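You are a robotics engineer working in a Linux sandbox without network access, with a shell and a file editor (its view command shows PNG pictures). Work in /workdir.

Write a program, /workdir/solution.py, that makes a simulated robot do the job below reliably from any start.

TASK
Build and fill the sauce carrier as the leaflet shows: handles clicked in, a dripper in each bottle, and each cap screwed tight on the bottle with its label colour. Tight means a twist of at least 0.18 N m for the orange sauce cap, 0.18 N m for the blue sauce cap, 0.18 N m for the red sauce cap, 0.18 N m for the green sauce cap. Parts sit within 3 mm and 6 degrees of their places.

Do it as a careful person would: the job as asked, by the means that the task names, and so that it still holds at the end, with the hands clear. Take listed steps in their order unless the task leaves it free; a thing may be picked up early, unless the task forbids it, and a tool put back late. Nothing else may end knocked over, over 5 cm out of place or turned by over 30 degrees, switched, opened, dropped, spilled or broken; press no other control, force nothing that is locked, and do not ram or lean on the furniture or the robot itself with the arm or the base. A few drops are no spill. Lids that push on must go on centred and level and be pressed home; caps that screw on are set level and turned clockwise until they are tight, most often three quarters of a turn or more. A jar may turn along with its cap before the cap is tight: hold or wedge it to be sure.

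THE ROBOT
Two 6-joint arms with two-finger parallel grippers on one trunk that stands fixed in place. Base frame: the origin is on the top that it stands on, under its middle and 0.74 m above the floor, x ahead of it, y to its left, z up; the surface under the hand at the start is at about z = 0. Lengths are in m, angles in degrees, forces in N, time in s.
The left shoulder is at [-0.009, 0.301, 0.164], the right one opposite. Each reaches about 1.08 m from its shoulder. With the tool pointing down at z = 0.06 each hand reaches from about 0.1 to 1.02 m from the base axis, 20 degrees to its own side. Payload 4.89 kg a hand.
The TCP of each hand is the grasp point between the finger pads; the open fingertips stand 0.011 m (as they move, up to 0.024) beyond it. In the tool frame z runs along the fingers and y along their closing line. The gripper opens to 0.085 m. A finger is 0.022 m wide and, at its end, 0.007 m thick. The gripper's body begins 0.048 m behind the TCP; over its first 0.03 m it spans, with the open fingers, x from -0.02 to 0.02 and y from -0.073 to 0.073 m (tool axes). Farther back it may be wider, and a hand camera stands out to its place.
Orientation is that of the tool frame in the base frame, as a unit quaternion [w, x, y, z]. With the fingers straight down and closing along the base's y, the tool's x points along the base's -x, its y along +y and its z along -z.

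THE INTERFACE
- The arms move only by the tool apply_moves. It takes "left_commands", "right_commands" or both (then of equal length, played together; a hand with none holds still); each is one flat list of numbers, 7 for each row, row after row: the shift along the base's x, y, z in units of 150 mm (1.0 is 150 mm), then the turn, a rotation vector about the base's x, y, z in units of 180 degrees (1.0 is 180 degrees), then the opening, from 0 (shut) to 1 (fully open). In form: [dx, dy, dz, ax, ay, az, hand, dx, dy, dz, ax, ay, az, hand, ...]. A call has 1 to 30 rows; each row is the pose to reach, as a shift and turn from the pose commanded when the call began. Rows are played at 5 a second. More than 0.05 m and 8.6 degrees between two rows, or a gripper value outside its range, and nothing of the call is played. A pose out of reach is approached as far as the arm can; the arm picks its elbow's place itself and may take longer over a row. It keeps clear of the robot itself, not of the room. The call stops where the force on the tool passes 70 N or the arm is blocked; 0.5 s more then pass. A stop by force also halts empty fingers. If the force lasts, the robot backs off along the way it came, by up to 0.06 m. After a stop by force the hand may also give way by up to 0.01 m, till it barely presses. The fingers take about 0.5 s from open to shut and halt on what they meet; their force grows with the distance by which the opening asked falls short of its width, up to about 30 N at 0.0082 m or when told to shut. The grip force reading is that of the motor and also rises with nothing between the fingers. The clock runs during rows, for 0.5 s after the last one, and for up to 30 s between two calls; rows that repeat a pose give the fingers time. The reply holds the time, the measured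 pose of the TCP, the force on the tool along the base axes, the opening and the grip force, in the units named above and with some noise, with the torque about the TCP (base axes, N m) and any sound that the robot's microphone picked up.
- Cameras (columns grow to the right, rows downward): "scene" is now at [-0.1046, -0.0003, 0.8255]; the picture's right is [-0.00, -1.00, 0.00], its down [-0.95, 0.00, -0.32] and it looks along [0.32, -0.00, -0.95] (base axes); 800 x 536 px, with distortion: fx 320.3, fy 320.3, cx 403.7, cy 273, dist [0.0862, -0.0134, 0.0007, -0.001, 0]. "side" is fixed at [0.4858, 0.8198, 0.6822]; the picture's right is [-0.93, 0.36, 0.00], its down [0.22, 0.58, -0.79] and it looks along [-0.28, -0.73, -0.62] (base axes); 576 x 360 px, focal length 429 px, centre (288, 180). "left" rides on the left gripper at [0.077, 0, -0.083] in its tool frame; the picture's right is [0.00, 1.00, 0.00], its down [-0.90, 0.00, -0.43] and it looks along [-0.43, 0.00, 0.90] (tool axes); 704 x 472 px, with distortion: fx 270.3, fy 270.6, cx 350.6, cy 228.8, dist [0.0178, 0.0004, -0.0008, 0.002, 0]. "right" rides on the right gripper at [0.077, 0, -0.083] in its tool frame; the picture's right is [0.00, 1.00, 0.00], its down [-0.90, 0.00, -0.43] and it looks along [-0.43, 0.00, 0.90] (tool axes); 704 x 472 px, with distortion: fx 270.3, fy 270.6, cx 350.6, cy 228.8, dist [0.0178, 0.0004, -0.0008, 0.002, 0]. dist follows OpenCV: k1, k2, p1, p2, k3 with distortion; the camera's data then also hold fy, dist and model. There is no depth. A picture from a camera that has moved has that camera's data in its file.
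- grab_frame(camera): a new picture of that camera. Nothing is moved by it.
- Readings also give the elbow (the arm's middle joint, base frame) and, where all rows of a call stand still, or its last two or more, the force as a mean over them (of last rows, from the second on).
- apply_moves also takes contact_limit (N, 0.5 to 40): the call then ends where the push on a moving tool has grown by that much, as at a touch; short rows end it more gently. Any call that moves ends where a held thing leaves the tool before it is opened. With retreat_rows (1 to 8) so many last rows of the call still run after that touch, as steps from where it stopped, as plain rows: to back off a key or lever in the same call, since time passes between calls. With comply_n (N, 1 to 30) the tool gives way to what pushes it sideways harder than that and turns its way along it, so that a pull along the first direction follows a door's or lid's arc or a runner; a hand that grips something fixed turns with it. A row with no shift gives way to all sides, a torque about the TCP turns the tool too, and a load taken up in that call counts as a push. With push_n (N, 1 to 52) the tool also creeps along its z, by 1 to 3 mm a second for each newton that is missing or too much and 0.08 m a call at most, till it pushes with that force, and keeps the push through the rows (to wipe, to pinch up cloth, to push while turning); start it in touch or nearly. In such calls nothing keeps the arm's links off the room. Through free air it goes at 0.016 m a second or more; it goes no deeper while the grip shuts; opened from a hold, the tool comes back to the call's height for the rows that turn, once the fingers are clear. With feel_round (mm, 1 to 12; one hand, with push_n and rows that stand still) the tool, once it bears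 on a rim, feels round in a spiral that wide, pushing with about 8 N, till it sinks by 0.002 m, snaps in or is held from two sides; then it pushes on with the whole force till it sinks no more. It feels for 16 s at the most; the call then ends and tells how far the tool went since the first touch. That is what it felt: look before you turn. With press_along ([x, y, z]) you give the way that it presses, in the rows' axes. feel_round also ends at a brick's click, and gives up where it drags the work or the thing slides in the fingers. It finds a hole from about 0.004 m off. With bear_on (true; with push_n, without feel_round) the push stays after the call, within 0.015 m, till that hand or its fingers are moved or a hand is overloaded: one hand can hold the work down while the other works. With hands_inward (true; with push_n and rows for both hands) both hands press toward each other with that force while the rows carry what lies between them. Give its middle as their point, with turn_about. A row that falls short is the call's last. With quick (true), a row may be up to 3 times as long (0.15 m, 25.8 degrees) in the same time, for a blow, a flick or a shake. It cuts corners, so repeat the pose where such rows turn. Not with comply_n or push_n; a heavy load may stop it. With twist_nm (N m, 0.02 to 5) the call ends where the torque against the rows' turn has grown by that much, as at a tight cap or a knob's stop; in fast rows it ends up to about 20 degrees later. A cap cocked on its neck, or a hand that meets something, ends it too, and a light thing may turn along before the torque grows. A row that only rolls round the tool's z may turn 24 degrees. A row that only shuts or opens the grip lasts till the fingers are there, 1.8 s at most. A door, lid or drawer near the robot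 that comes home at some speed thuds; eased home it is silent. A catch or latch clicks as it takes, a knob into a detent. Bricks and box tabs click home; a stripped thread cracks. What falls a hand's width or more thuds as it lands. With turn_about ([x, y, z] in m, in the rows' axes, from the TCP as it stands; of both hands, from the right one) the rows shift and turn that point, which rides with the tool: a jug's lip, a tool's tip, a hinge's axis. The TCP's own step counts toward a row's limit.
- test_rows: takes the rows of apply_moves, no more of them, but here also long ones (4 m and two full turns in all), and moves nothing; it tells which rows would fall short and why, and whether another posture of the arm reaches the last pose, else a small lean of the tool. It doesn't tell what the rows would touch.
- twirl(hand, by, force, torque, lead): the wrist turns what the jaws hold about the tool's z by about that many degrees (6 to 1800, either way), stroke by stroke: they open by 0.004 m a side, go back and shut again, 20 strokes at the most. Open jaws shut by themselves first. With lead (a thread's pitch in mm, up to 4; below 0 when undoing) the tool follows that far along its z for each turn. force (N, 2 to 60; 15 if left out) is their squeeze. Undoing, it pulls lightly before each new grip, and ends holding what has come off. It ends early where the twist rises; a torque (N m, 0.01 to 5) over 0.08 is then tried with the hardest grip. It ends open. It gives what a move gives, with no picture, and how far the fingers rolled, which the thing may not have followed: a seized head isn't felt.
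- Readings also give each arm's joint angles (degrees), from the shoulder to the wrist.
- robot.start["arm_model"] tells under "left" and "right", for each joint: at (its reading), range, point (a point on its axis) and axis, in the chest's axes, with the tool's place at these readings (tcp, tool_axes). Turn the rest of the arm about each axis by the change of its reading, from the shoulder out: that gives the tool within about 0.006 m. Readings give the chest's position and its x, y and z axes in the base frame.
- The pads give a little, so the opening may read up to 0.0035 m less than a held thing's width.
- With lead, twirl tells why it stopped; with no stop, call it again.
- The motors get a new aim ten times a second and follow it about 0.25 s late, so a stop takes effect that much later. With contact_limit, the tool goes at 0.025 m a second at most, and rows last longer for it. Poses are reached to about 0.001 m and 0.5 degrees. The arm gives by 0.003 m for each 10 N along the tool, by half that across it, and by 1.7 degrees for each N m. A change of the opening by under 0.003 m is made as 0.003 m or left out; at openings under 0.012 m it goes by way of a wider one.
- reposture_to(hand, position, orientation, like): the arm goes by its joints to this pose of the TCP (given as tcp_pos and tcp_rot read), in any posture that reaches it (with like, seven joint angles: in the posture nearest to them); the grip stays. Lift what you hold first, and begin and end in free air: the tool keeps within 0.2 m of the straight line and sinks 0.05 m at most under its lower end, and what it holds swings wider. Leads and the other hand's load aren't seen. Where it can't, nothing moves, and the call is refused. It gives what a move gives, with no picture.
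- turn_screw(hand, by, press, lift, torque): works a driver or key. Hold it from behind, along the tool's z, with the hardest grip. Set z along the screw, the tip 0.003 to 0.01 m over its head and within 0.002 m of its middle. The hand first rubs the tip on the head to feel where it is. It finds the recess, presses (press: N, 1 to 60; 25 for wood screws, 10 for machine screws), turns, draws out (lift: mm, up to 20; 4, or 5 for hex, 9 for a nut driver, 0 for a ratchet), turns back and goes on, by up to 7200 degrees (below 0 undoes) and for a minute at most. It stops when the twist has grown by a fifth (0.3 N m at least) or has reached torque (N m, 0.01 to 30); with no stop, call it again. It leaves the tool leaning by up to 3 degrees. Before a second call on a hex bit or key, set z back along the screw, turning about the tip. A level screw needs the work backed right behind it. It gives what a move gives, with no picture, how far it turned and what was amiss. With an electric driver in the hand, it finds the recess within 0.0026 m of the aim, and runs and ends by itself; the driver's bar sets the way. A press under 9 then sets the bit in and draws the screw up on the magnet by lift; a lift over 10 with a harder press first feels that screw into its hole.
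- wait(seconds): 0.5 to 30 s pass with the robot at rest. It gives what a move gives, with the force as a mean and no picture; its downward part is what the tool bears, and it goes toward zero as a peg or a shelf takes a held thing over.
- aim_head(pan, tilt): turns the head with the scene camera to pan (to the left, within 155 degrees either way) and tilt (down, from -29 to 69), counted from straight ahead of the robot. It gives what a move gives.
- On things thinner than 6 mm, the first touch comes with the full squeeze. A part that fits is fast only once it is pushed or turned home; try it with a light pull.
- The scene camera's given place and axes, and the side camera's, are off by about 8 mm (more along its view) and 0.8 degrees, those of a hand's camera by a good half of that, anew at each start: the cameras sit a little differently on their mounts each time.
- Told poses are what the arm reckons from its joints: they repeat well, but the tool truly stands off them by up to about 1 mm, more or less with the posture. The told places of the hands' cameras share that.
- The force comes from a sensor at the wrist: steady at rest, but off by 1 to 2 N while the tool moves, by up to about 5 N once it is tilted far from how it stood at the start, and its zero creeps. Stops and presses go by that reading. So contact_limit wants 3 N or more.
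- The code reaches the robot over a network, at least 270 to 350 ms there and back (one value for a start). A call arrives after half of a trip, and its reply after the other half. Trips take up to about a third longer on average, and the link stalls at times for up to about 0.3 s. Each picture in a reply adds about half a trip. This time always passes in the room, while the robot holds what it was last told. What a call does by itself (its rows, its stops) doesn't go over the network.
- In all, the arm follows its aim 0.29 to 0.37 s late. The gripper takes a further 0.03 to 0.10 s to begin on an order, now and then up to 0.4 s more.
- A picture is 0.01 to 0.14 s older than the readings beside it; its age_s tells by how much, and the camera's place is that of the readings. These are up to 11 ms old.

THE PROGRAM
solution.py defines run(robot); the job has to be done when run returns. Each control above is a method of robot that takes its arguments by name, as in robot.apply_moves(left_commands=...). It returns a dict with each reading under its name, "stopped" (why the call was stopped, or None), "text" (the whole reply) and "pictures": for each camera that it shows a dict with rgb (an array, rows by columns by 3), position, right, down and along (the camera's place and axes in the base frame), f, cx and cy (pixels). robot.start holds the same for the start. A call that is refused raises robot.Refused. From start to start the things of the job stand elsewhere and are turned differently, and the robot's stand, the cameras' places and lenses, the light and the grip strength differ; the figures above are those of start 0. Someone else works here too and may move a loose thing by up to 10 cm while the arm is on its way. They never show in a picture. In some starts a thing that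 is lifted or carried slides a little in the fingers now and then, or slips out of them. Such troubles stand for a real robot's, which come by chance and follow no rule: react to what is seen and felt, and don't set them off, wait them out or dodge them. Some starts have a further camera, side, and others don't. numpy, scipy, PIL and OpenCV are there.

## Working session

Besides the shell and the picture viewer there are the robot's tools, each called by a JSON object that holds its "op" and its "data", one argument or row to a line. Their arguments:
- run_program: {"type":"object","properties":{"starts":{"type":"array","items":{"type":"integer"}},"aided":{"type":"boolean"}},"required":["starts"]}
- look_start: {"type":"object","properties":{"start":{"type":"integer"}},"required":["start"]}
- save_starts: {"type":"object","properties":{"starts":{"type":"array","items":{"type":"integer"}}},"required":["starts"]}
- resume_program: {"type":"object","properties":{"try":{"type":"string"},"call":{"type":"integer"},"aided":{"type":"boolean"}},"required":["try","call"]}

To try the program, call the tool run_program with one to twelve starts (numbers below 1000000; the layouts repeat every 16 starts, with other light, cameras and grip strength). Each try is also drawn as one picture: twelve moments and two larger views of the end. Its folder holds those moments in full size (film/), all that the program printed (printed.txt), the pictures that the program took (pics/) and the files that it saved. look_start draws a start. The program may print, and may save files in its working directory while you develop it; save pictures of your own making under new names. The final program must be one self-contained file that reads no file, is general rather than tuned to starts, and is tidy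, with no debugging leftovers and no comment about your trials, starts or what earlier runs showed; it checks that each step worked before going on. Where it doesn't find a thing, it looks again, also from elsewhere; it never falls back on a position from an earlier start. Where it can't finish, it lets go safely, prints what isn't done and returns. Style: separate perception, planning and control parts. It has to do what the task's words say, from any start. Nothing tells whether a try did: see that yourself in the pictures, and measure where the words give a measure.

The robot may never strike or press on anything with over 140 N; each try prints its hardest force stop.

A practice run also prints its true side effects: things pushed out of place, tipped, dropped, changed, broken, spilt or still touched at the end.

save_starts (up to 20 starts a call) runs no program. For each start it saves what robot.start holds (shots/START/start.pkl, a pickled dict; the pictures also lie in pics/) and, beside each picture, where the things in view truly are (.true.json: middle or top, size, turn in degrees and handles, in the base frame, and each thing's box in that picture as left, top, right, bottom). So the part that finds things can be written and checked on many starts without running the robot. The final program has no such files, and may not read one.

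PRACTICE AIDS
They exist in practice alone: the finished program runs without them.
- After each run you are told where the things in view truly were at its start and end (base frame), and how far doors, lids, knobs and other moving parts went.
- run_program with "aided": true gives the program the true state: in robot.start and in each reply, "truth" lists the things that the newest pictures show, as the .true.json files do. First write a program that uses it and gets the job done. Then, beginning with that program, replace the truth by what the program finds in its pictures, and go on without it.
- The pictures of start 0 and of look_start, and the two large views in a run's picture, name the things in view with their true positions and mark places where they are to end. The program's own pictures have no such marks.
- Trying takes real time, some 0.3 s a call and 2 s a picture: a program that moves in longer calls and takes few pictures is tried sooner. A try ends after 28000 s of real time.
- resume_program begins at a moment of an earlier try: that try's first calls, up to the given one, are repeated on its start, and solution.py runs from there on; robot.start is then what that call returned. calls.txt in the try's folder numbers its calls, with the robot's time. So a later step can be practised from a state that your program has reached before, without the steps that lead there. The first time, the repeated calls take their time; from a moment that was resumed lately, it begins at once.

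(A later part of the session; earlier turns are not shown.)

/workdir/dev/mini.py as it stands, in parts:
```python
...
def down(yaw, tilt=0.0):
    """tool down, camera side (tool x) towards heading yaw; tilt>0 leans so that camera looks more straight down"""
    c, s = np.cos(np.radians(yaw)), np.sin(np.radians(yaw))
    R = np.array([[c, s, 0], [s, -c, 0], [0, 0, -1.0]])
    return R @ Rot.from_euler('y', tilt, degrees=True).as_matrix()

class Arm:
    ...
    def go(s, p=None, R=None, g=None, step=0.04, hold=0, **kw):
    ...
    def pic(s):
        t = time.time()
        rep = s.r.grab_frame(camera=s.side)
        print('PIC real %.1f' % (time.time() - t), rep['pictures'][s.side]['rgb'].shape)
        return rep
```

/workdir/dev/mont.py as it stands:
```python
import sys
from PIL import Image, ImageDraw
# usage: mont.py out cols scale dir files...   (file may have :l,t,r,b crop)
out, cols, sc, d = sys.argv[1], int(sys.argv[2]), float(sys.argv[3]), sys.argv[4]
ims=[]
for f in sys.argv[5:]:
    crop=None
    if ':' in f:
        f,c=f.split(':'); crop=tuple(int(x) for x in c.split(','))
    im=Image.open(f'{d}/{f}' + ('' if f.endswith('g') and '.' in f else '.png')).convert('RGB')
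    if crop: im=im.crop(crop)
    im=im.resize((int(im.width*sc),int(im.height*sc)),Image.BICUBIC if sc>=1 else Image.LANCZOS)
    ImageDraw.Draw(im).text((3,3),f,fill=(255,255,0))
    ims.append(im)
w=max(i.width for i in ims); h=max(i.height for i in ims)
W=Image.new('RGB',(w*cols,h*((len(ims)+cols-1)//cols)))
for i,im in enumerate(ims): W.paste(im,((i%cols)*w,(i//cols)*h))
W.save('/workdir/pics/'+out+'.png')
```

View /workdir/pics/a.png

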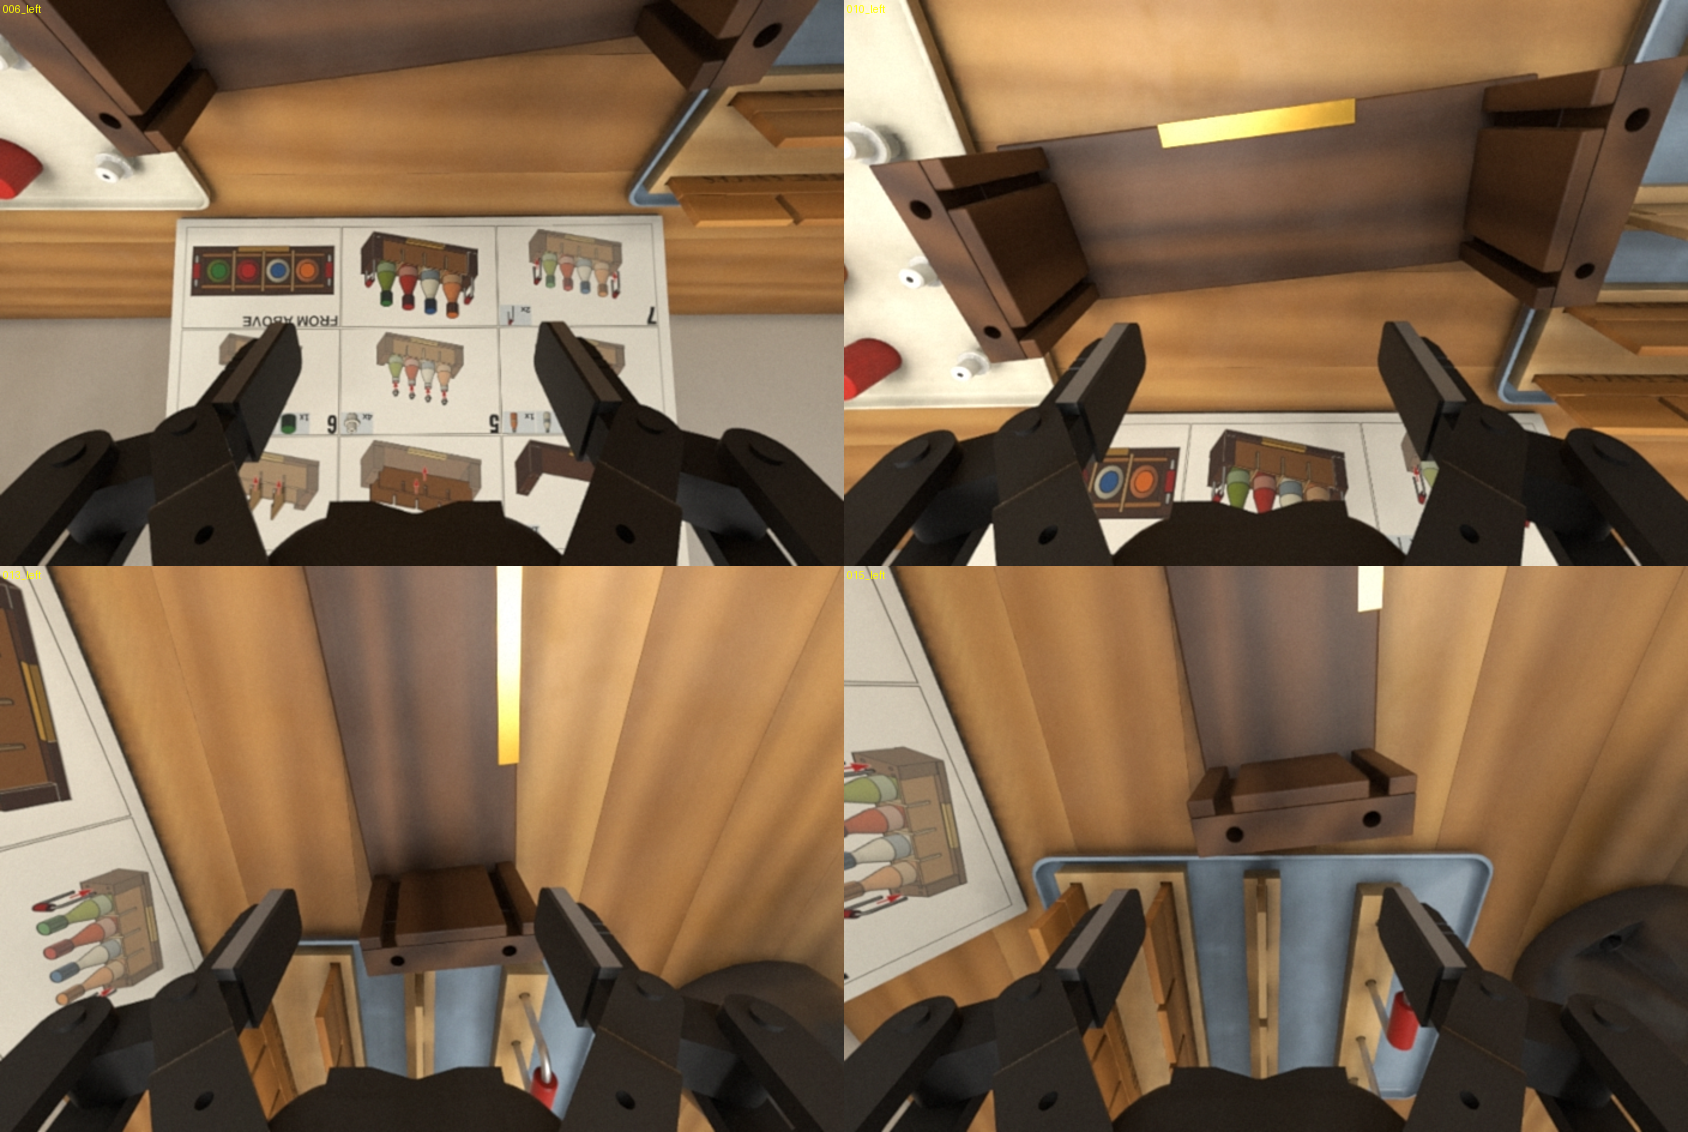

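View /workdir/pics/b.png

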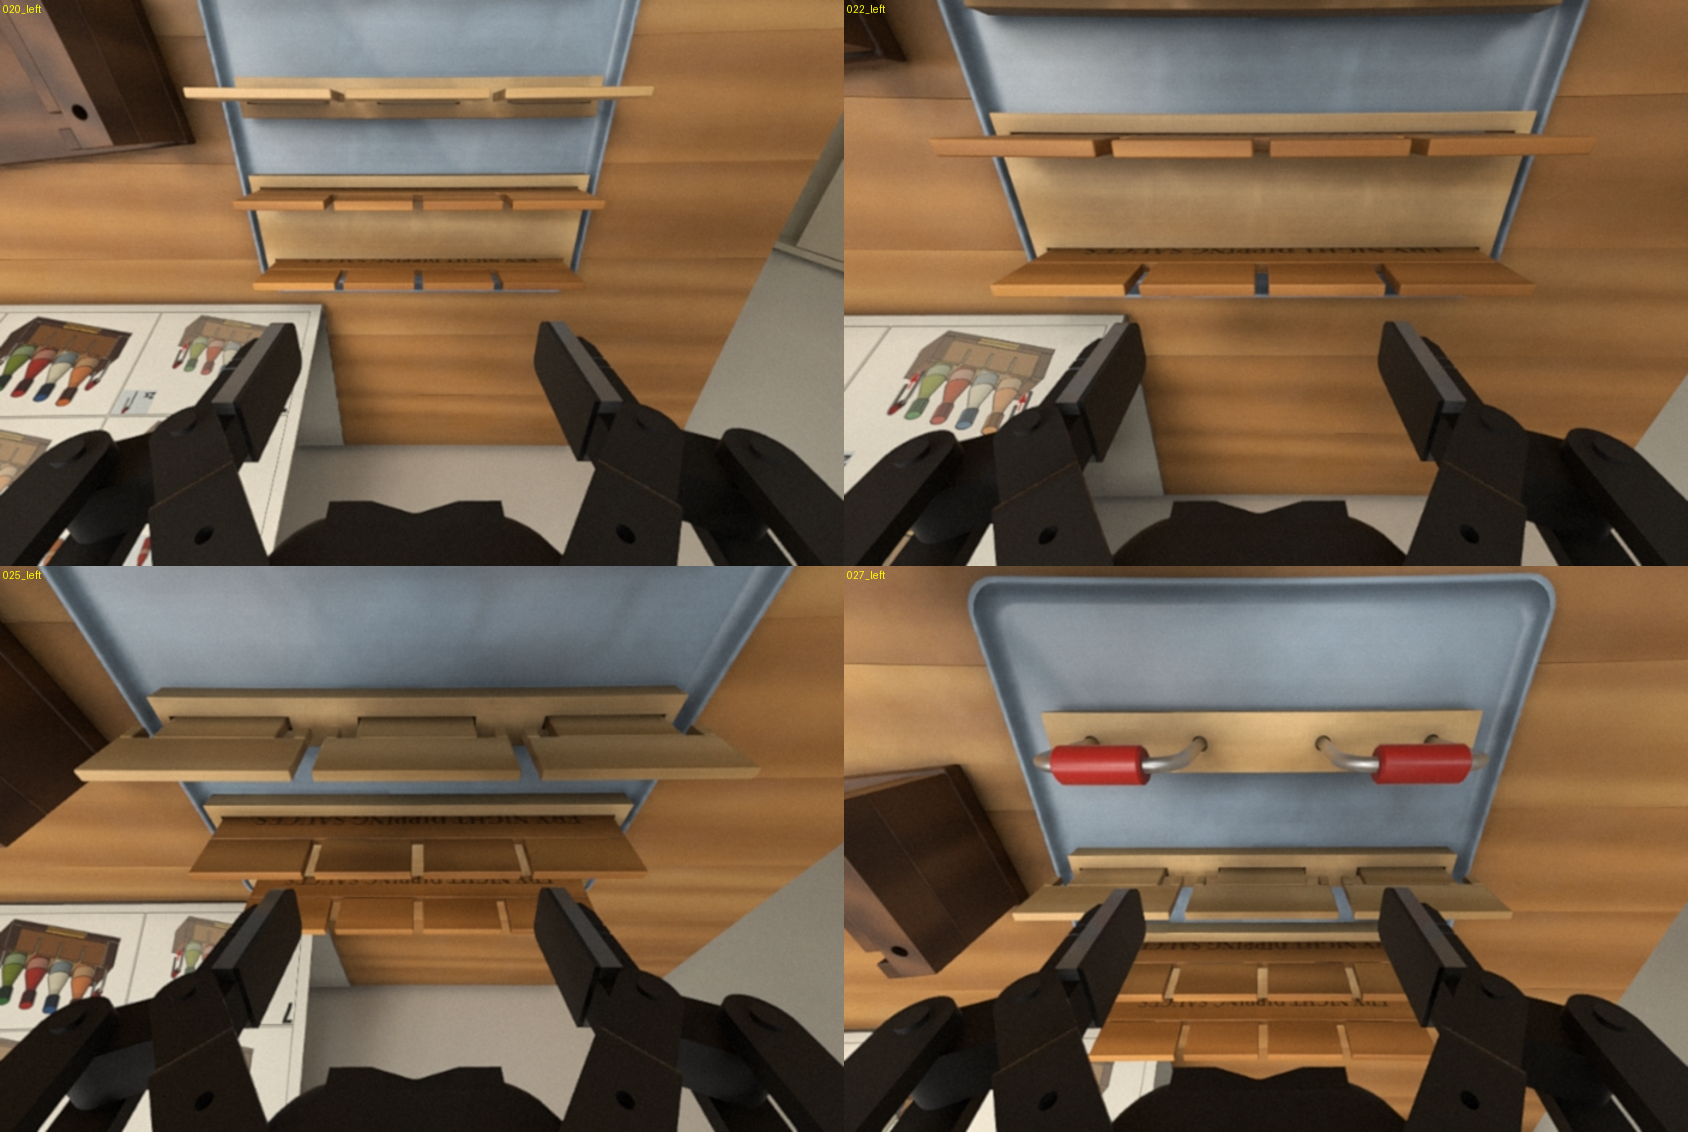

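View /workdir/pics/c.png

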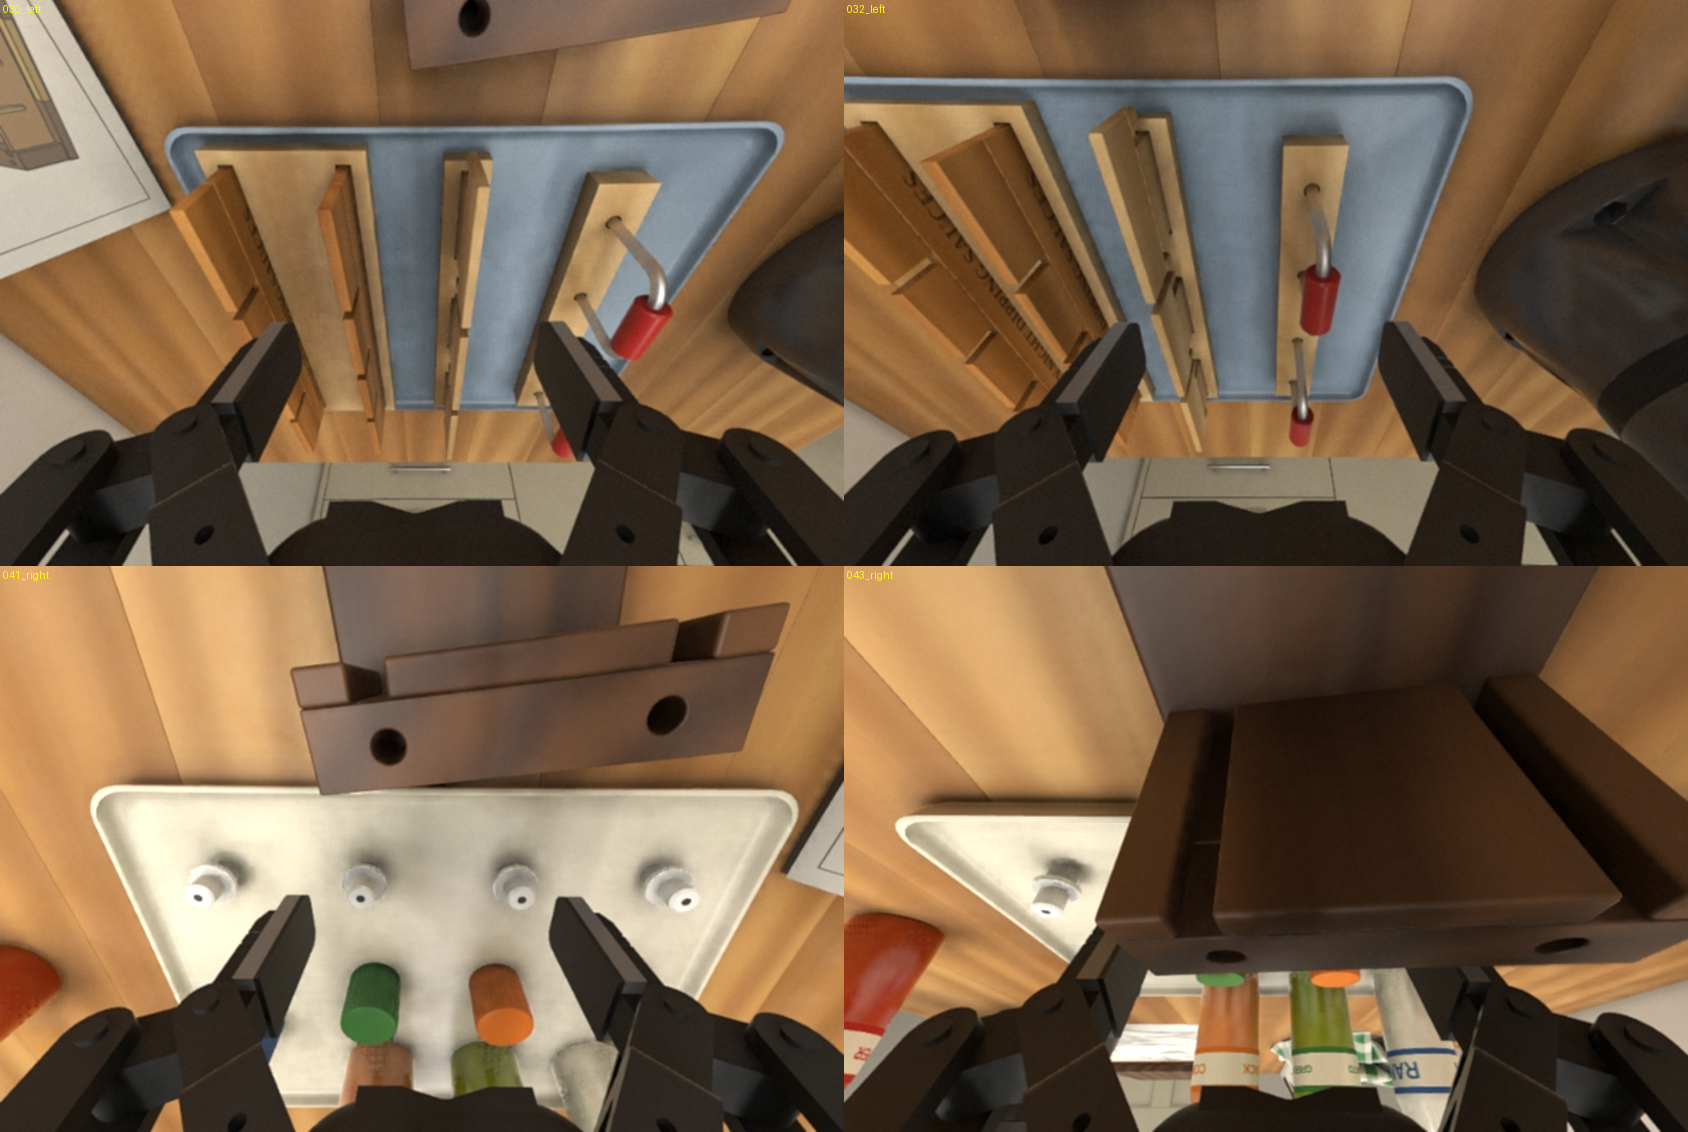

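```bash
cd /workdir; python3 dev/mont.py a 3 5 runs/003_start3/pics 041_right:130,220,230,310 041_right:510,220,610,310 043_right:130,220,230,310; python3 dev/mont.py b 2 1.2 runs/003_start3/pics 046_right 036_right; python3 -c "
from PIL import Image
a=Image.open('pics/a.png');b=Image.open('pics/b.png');W=Image.new('RGB',(b.width,a.height+b.height));W.paste(a,(0,0));W.paste(b,(0,a.height));W.save('pics/a.png')"
```

```text
(no output)
```

View /workdir/pics/a.png

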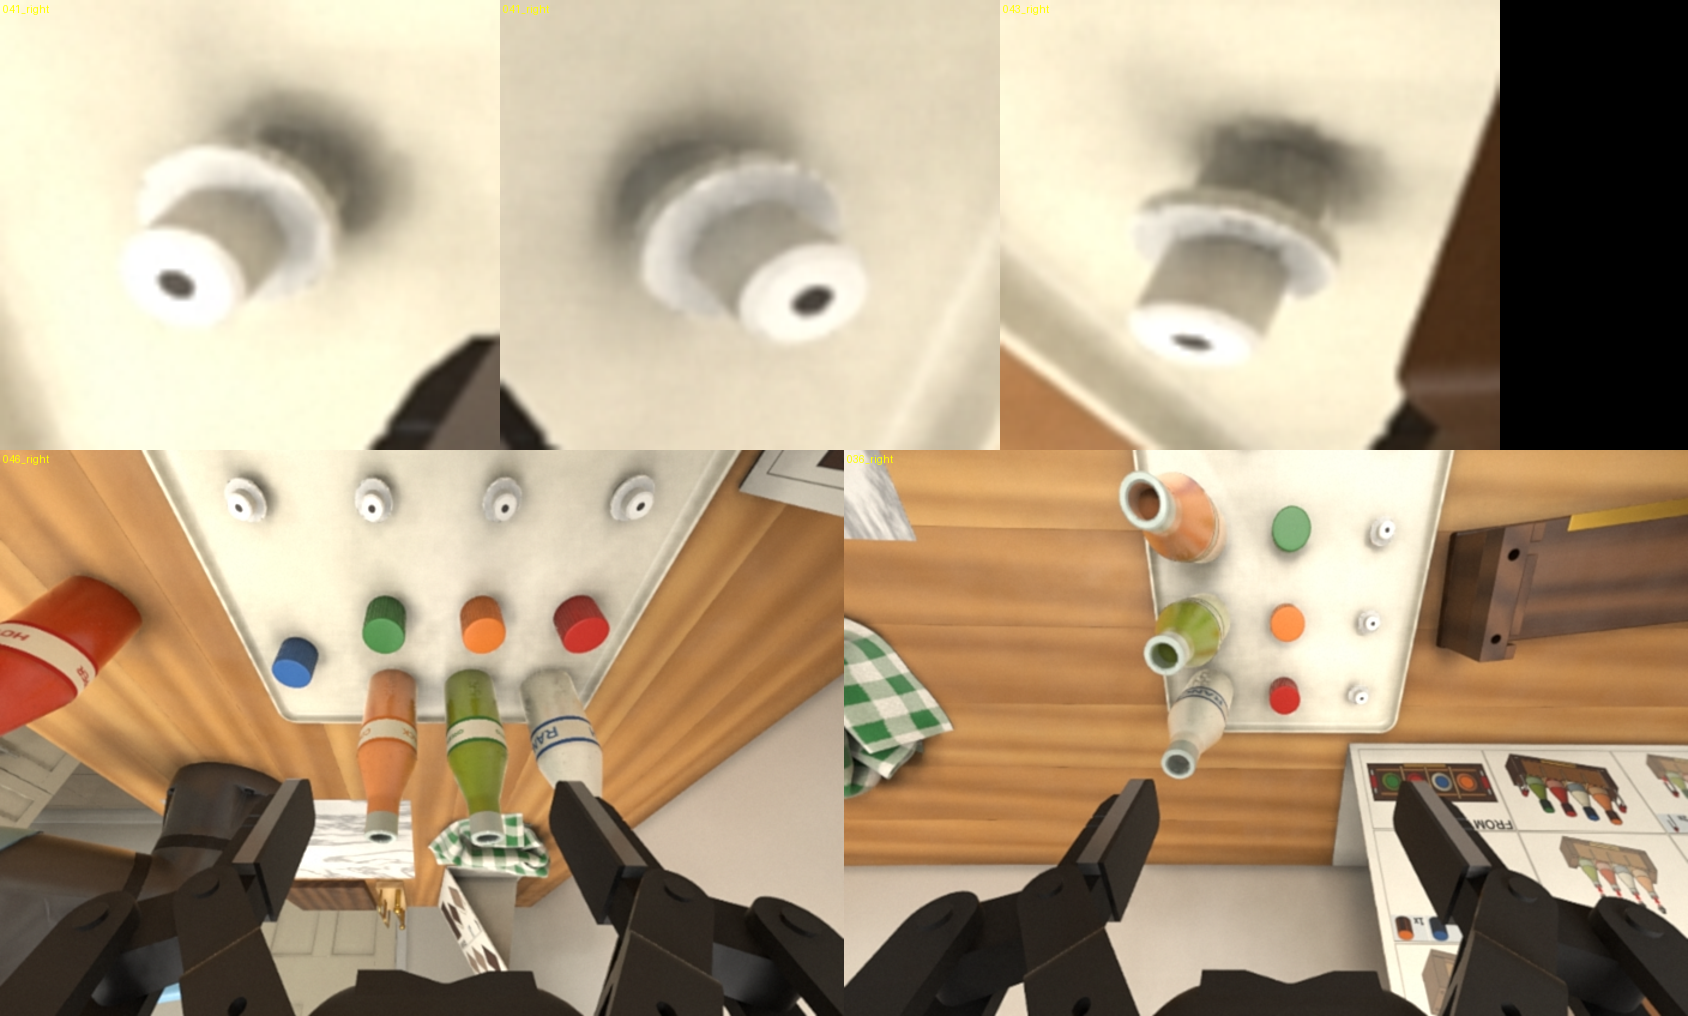

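```bash
cd /workdir; cat dev/mini.py > solution.py; cat >> solution.py <<'EOF'
def show(rep, side):
    print('   ', side, 'pos', rep[side+'_tcp_pos'], 'F', rep[side+'_force'], 'T', rep[side+'_ft_torque'], 'w', rep[side+'_width'], rep[side+'_grip_force'], [ (k,v) for k,v in rep.items() if 'sound' in k or 'hear' in k])
def run(robot):
    L, R = Arm(robot, 'left'), Arm(robot, 'right')
    L.go([0.33, 0.24, 0.33])
    L.go([0.44, 0.15, 0.05], down(180, -35)); L.pic()
    L.go([0.47, 0.15, 0.13], down(180, -35)); L.pic()
    L.go([0.45, 0.25, 0.08], down(180, -35)); L.pic()
    L.go([0.33, 0.2, 0.28], down(270))
    R.go([0.33, -0.1, 0.33], down(270))
    R.go([0.33, 0.05, 0.27], down(270, -64.5)); R.pic()
    L.go(g=0.35, hold=3); R.pic()
    L.go(g=0.0, hold=3); R.pic(); L.pic()
    L.go(R=down(180)); R.pic()
    L.go(R=down(270), g=0.3)
    R.go([0.33, 0.12, 0.23], down(270, -64.5))
    for name, p in (('slat', [0.397, 0.45, 0.06]), ('divider', [0.335, 0.45, 0.065]), ('handle', [0.255, 0.51, 0.083])):
        L.go([p[0], p[1], 0.18], down(270), g=0.35)
        L.go(p); L.pic()
        show(L.go(g=0, hold=3), 'left'); L.pic()
        show(L.go([p[0], p[1], 0.18], step=0.02), 'left')
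        show(robot.wait(seconds=1), 'left')
        L.go([0.33, 0.26, 0.28], down(180)); R.pic(); L.pic()
        if name == 'slat':
            L.go([0.33, 0.3, 0.28], down(270)); L.go([0.33, 0.29, 0.28], down(335)); R.pic(); L.go([0.33, 0.3, 0.28], down(270))
        else:
            L.go([0.33, 0.19, 0.28], down(180)); R.pic()
        L.go([p[0], p[1], 0.18], down(270))
        L.go([p[0], p[1], p[2] + 0.03])
        show(L.go(p, contact_limit=8), 'left')
        L.go(g=0.35, hold=3)
        L.go([p[0], p[1], 0.18])
    L.go([0.33, 0.3, 0.28], down(180))
    R.go([0.33, -0.1, 0.33], down(270)); R.go(R=down(180))
    L.go([0.33, 0.12, 0.22], down(90, -64.5))
    for name, p in (('dripper', [0.3, -0.06, 0.042]), ('cap', [0.37, -0.13, 0.038]), ('bottle', [0.37, -0.21, 0.145])):
        R.go([p[0], p[1], 0.32], down(180), g=0.6)
        R.go(p); R.pic()
        show(R.go(g=0, hold=3), 'right'); R.pic()
        show(R.go([p[0], p[1], 0.32], step=0.02), 'right')
        show(robot.wait(seconds=1), 'right')
        R.go([0.33, 0.04, 0.28 if name != 'bottle' else 0.33], down(180)); L.pic(); R.pic()
        R.go([0.33, 0.06, 0.28 if name != 'bottle' else 0.33], down(270)); L.pic()
        if name != 'bottle':
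            R.go([0.33, 0.13, 0.29], down(270)); L.pic()
            R.go([0.33, 0.13, 0.29], down(270, -45)); L.pic()
            R.go([0.33, 0.06, 0.29], down(270))
        R.go([p[0], p[1], 0.32], down(180))
        R.go([p[0], p[1], p[2] + 0.01])
        show(R.go(p, contact_limit=8), 'right')
        R.go(g=0.6, hold=3)
        R.go([p[0], p[1], 0.32])
EOF
```

```text
(no output)
```

{"op": "run_program", "data": {
  "starts": [3],
  "aided": true
}}

```text
start 3: the program ran to its end; ended at 237 s after 138 calls; force stops 0; side effects: none; picture: runs/004_start3/film.png
truly, at the start (base frame, m): sauce carrier base middle [0.332, 0.142, 0.036], turned -84.0 degrees; notched side slat middle [0.455, 0.45, 0.032], turned -90.0 degrees; notched side slat middle [0.397, 0.45, 0.032], turned -90.0 degrees; divider middle [0.335, 0.538, 0.032], turned -90.0 degrees; divider middle [0.335, 0.45, 0.032], turned -90.0 degrees; divider middle [0.335, 0.362, 0.032], turned -90.0 degrees; comeback sauce bottle middle [0.3, -0.21, 0.075], turned -90.0 degrees; white dripper middle [0.44, -0.06, 0.015], turned -90.0 degrees; ranch sauce bottle middle [0.44, -0.21, 0.075], turned -90.0 degrees; white dripper middle [0.37, -0.06, 0.015], turned -90.0 degrees; hot pepper sauce bottle middle [0.091, -0.132, 0.071], turned 27.0 degrees; white dripper middle [0.3, -0.06, 0.015], turned -90.0 degrees; green tomato sauce bottle middle [0.37, -0.21, 0.075], turned -90.0 degrees; white dripper middle [0.23, -0.06, 0.015], turned -90.0 degrees; wire carrier handle middle [0.255, 0.51, 0.041], turned 0.0 degrees; wire carrier handle middle [0.255, 0.39, 0.041], turned 0.0 degrees
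truly, at the end (base frame, m): sauce carrier base middle [0.332, 0.142, 0.036], turned -84.0 degrees; notched side slat middle [0.455, 0.45, 0.032], turned -90.0 degrees; notched side slat middle [0.397, 0.449, 0.032], turned -90.0 degrees; divider middle [0.335, 0.538, 0.032], turned -90.0 degrees; divider middle [0.333, 0.45, 0.032], turned -90.0 degrees; divider middle [0.335, 0.362, 0.032], turned -90.0 degrees; comeback sauce bottle middle [0.3, -0.21, 0.075], turned -90.0 degrees; white dripper middle [0.44, -0.06, 0.015], turned -90.0 degrees; ranch sauce bottle middle [0.44, -0.21, 0.075], turned -90.0 degrees; white dripper middle [0.37, -0.06, 0.015], turned -90.0 degrees; hot pepper sauce bottle middle [0.091, -0.132, 0.071], turned 27.0 degrees; white dripper middle [0.3, -0.061, 0.015], turned -90.0 degrees; green tomato sauce bottle middle [0.37, -0.214, 0.075], turned -89.0 degrees; white dripper middle [0.23, -0.06, 0.015], turned -90.0 degrees; wire carrier handle middle [0.254, 0.51, 0.041], turned 0.0 degrees; wire carrier handle middle [0.255, 0.39, 0.041], turned 0.0 degrees
0.3   -0.06   0.042] real 1.3 None []
    right pos [0.2999, -0.0606, 0.0428] F [0.0, -0.1, -0.3] T [0.0, 0.01, 0.02] w 0.0125 39.8 []
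GO right [ 0.3   -0.06   0.042] real 1.6 None []
GO right [ 0.3  -0.06  0.32] real 1.4 None []
GO right [ 0.37 -0.13  0.32] real 0.9 None []
GO right [ 0.37  -0.13   0.038] real 2.1 None []
PIC real 1.1 (472, 704, 3)
GO right [ 0.37  -0.13   0.038] real 3.3 None []
    right pos [0.3695, -0.1303, 0.0382] F [-0.2, 0.1, 0.2] T [-0.03, -0.01, 0.01] w 0.0297 40.1 []
PIC real 1.2 (472, 704, 3)
GO right [ 0.37 -0.13  0.32] real 5.0 None []
    right pos [0.3692, -0.1308, 0.3206] F [0.3, -0.3, -0.7] T [0.03, 0.05, -0.01] w 0.0297 40.2 []
    right pos [0.3692, -0.1308, 0.3203] F [0.4, -0.2, -0.5] T [0.01, 0.06, 0.0] w 0.0297 40.2 []
GO right [0.33 0.04 0.28] real 2.1 None []
PIC real 0.9 (472, 704, 3)
PIC real 1.1 (472, 704, 3)
GO right [0.33 0.06 0.28] real 3.6 None []
PIC real 0.9 (472, 704, 3)
GO right [0.33 0.13 0.29] real 1.4 None []
PIC real 1.3 (472, 704, 3)
GO right [0.33 0.13 0.29] real 2.2 None []
PIC real 0.9 (472, 704, 3)
GO right [0.33 0.06 0.29] real 2.2 None []
GO right [ 0.37 -0.13  0.32] real 3.5 None []
GO right [ 0.37  -0.13   0.048] real 2.4 None []
GO right [ 0.37  -0.13   0.038] real 1.6 None []
    right pos [0.3701, -0.1304, 0.0386] F [0.3, 0.1, 0.0] T [-0.01, 0.05, 0.03] w 0.0297 39.7 []
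GO right [ 0.37  -0.13   0.038] real 1.6 None []
GO right [ 0.37 -0.13  0.32] real 1.5 None []
GO right [ 0.37 -0.21  0.32] real 0.9 None []
GO right [ 0.37  -0.21   0.145] real 1.2 None []
PIC real 1.0 (472, 704, 3)
GO right [ 0.37  -0.21   0.145] real 2.5 None []
    right pos [0.3697, -0.2107, 0.1455] F [-0.3, 0.0, 0.3] T [0.13, -0.01, 0.01] w 0.0231 40.0 []
PIC real 1.5 (472, 704, 3)
GO right [ 0.37 -0.21  0.32] real 4.4 None []
    right pos [0.3692, -0.2107, 0.3206] F [-0.1, -0.3, -3.5] T [0.05, 0.02, 0.01] w 0.0231 39.9 []
    right pos [0.3694, -0.2106, 0.3203] F [-0.1, -0.1, -3.1] T [0.02, 0.01, 0.02] w 0.0231 40.1 []
GO right [0.33 0.04 0.33] real 3.0 None []
PIC real 1.1 (472, 704, 3)
PIC real 1.1 (472, 704, 3)
GO right [0.33 0.06 0.33] real 3.4 None []
PIC real 1.3 (472, 704, 3)
GO right [ 0.37 -0.21  0.32] real 3.5 None []
GO right [ 0.37  -0.21   0.155] real 2.0 None []
GO right [ 0.37  -0.21   0.145] real 1.4 None []
    right pos [0.3703, -0.2107, 0.1457] F [-0.6, -0.5, -0.7] T [0.03, 0.01, 0.02] w 0.0231 40.3 []
GO right [ 0.37  -0.21   0.145] real 1.9 None []
GO right [ 0.37 -0.21  0.32] real 1.2 None []
```

```bash
cd /workdir; D=runs/004_start3; grep -v -e '^GO.*None' -e '^PIC' $D/printed.txt | head -18 | cut -c1-200; ls $D/pics | grep png | sed 's/.png//' | tr '\n' ' '; python3 dev/mont.py a 7 0.36 $D/pics $(ls $D/pics | grep png | sed 's/.png//' | tail -n +5)
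```

```text
    left pos [0.3971, 0.4504, 0.0605] F [0.3, 0.4, 1.2] T [-0.23, 0.12, -0.02] w 0.0059 38.8 []
    left pos [0.3968, 0.4502, 0.1804] F [0.2, -0.5, -1.0] T [0.07, 0.03, 0.0] w 0.0059 38.0 []
    left pos [0.3969, 0.4503, 0.1802] F [0.1, -1.0, -0.7] T [0.13, 0.03, 0.0] w 0.0059 38.5 []
    left pos [0.3968, 0.4498, 0.0613] F [0.9, 0.5, 2.1] T [0.25, 0.03, -0.07] w 0.0059 38.8 []
    left pos [0.3347, 0.4502, 0.0651] F [0.4, 0.1, -0.2] T [-0.02, 0.08, 0.0] w 0.005 37.0 []
    left pos [0.3347, 0.4502, 0.1802] F [0.5, 0.3, -0.9] T [-0.04, 0.1, -0.02] w 0.005 37.0 []
    left pos [0.3348, 0.4503, 0.18] F [0.7, 0.5, -1.0] T [-0.07, 0.11, -0.03] w 0.005 37.3 []
    left pos [0.3347, 0.4498, 0.0655] F [0.4, -0.4, -0.2] T [0.05, 0.07, 0.0] w 0.005 37.3 []
time_s: 96.7
left_tcp_pos: [0.255, 0.5101, 0.0912]
left_tcp_rot: [0.001, -0.706, 0.708, -0.001]
left_force: [0.2, -0.4, -0.7]
left_ft_torque: [0.06, 0.04, 0.01]
left_width: 0.03
left_grip_force: 0.0
left_joint angles: [-63.5, -45.4, 0.0, 154.7, 109.3, 89.9, 26.4]
left_elbow: [-0.0689, 0.1459, 0.462]
left hand out of reach, approached as far as the arm can: row 3 (row 3: the arm would meet the robot's body; short by 0.008 m and 0.0 degrees)
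000_left 000_right 000_scene 000_side 003_left 006_left 008_left 014_right 016_right 019_right 020_left 022_right 029_left 031_left 037_right 038_left 042_right 053_left 056_left 061_right 062_left 064_right 074_left 077_left 082_right 083_left 086_right 101_right 103_right 108_left 109_right 112_left 114_left 116_left 127_right 129_right 134_left 135_right 137_left 140_left 142_left 152_right 155_right 159_left 160_right 163_left 
```

View /workdir/pics/a.png

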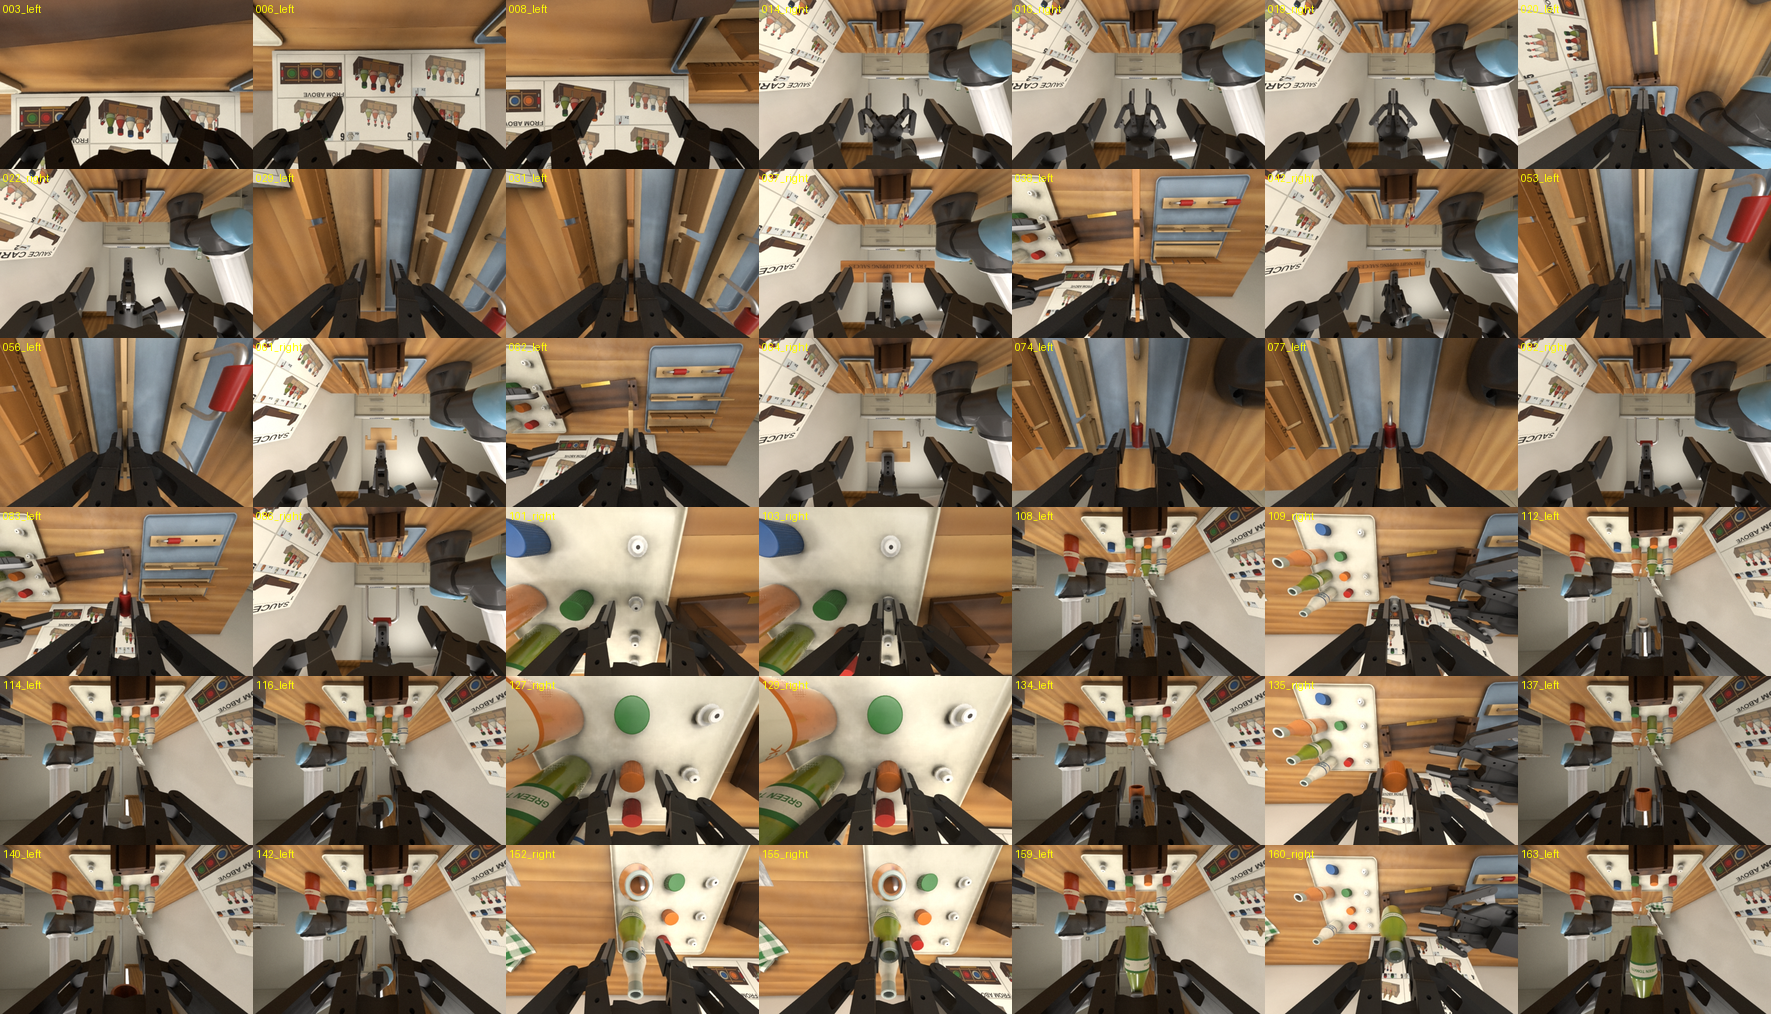

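```bash
cd /workdir; cat > dev/rect.py <<'EOF'
import json, numpy as np, cv2
from PIL import Image
def load(path):
    c=json.load(open(path+'.json')); c['rgb']=np.array(Image.open(path+'.png').convert('RGB')); return c
def proj(c,P):
    R=np.array([c['right'],c['down'],c['along']]); q=(P-np.array(c['position']))@R.T
    x,y=q[...,0]/q[...,2],q[...,1]/q[...,2]
    k1,k2,p1,p2,k3=c.get('dist',[0]*5); r2=x*x+y*y; k=1+k1*r2+k2*r2**2
    return np.stack([c['f']*(x*k+2*p1*x*y+p2*(r2+2*x*x))+c['cx'], c.get('fy',c['f'])*(y*k+p1*(r2+2*y*y)+2*p2*x*y)+c['cy']],-1)
def rect(c,o,u,v,ur,vr,s,grid=10,gamma=1.0,pr=None):
    """ur, vr in mm; s px per mm; v is up"""
    U,V=np.meshgrid(np.arange(ur[0],ur[1],1/s),np.arange(vr[1],vr[0],-1/s))
    P=np.array(o)+(U[...,None]*np.array(u)+V[...,None]*np.array(v))/1000
    m=(proj(c,P) if pr is None else pr(P)).astype(np.float32)
    im=cv2.remap(c['rgb'],m[...,0],m[...,1],cv2.INTER_CUBIC)
    im=(255*(im/255.)**gamma).astype(np.uint8)
    ov=im.copy()
    for a in range(-1000,1000,grid):
        if ur[0]<=a<ur[1]:
            x=int(round((a-ur[0])*s)); cv2.line(ov,(x,0),(x,im.shape[0]),(0,255,255),1)
        if vr[0]<a<=vr[1]:
            y=int(round((vr[1]-a)*s)); cv2.line(ov,(0,y),(im.shape[1],y),(0,255,255),1)
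    im=cv2.addWeighted(im,.75,ov,.25,0)
    for a in range(-1000,1000,grid*(1 if grid*s>=35 else 2)):
        if ur[0]<=a<ur[1]: cv2.putText(im,str(a),(int((a-ur[0])*s)+1,10),0,.35,(0,0,255))
        if vr[0]<a<=vr[1]: cv2.putText(im,str(a),(0,int((vr[1]-a)*s)-1),0,.35,(0,0,255))
    return im
def sheet(ims,out,width=1800):
    x=y=h=0; pos=[]
    for im in ims:
        if x+im.shape[1]>width: x=0;y+=h+4;h=0
        pos.append((x,y)); x+=im.shape[1]+4; h=max(h,im.shape[0])
    W=np.zeros((y+h,max(p[0]+im.shape[1] for p,im in zip(pos,ims)),3),np.uint8)
    for (x,y),im in zip(pos,ims): W[y:y+im.shape[0],x:x+im.shape[1]]=im
    Image.fromarray(W).save('/workdir/pics/'+out+'.png')
EOF
python3 -c "
import sys; sys.path.insert(0,'dev')
from rect import *
D='runs/004_start3/pics/'
X,Z=[1,0,0],[0,0,1]
ims=[rect(load(D+n),[.33,.2,.28],X,Z,(-w,w),(-30,150),2.4,gamma=.6) for n,w in (('014_right',90),('016_right',70),('019_right',70),('022_right',125))]
ims+=[rect(load(D+'037_right'),[.33,.257,.28],X,Z,(-125,125),(-65,10),4)]
ims+=[rect(load(D+'064_right'),[.33,.1875,.28],X,Z,(-48,48),(-68,2),6)]
ims+=[rect(load(D+'086_right'),[.33,.19,.28],X,Z,(-40,40),(-95,0),5)]
ims+=[rect(load(D+'108_left'),[.33,.04,.28],X,Z,(-20,20),(-45,-5),8,5,.6)]
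ims+=[rect(load(D+'137_left'),[.33,.06,.28],X,Z,(-25,25),(-45,5),8,5,.6)]
ims+=[rect(load(D+'159_left'),[.33,.04,.33],X,Z,(-35,35),(-150,5),3.2)]
ims+=[cv2.resize(load(D+'042_right')['rgb'][240:330,220:480][::-1,::-1],None,fx=1.6,fy=1.6)]
sheet(ims,'a')
ims=[cv2.resize(load(D+'006_left')['rgb'][120:400,60:660][::-1,::-1],None,fx=2.5,fy=2.5,interpolation=cv2.INTER_CUBIC)]
sheet(ims,'b')
"
```

```text
(no output)
```

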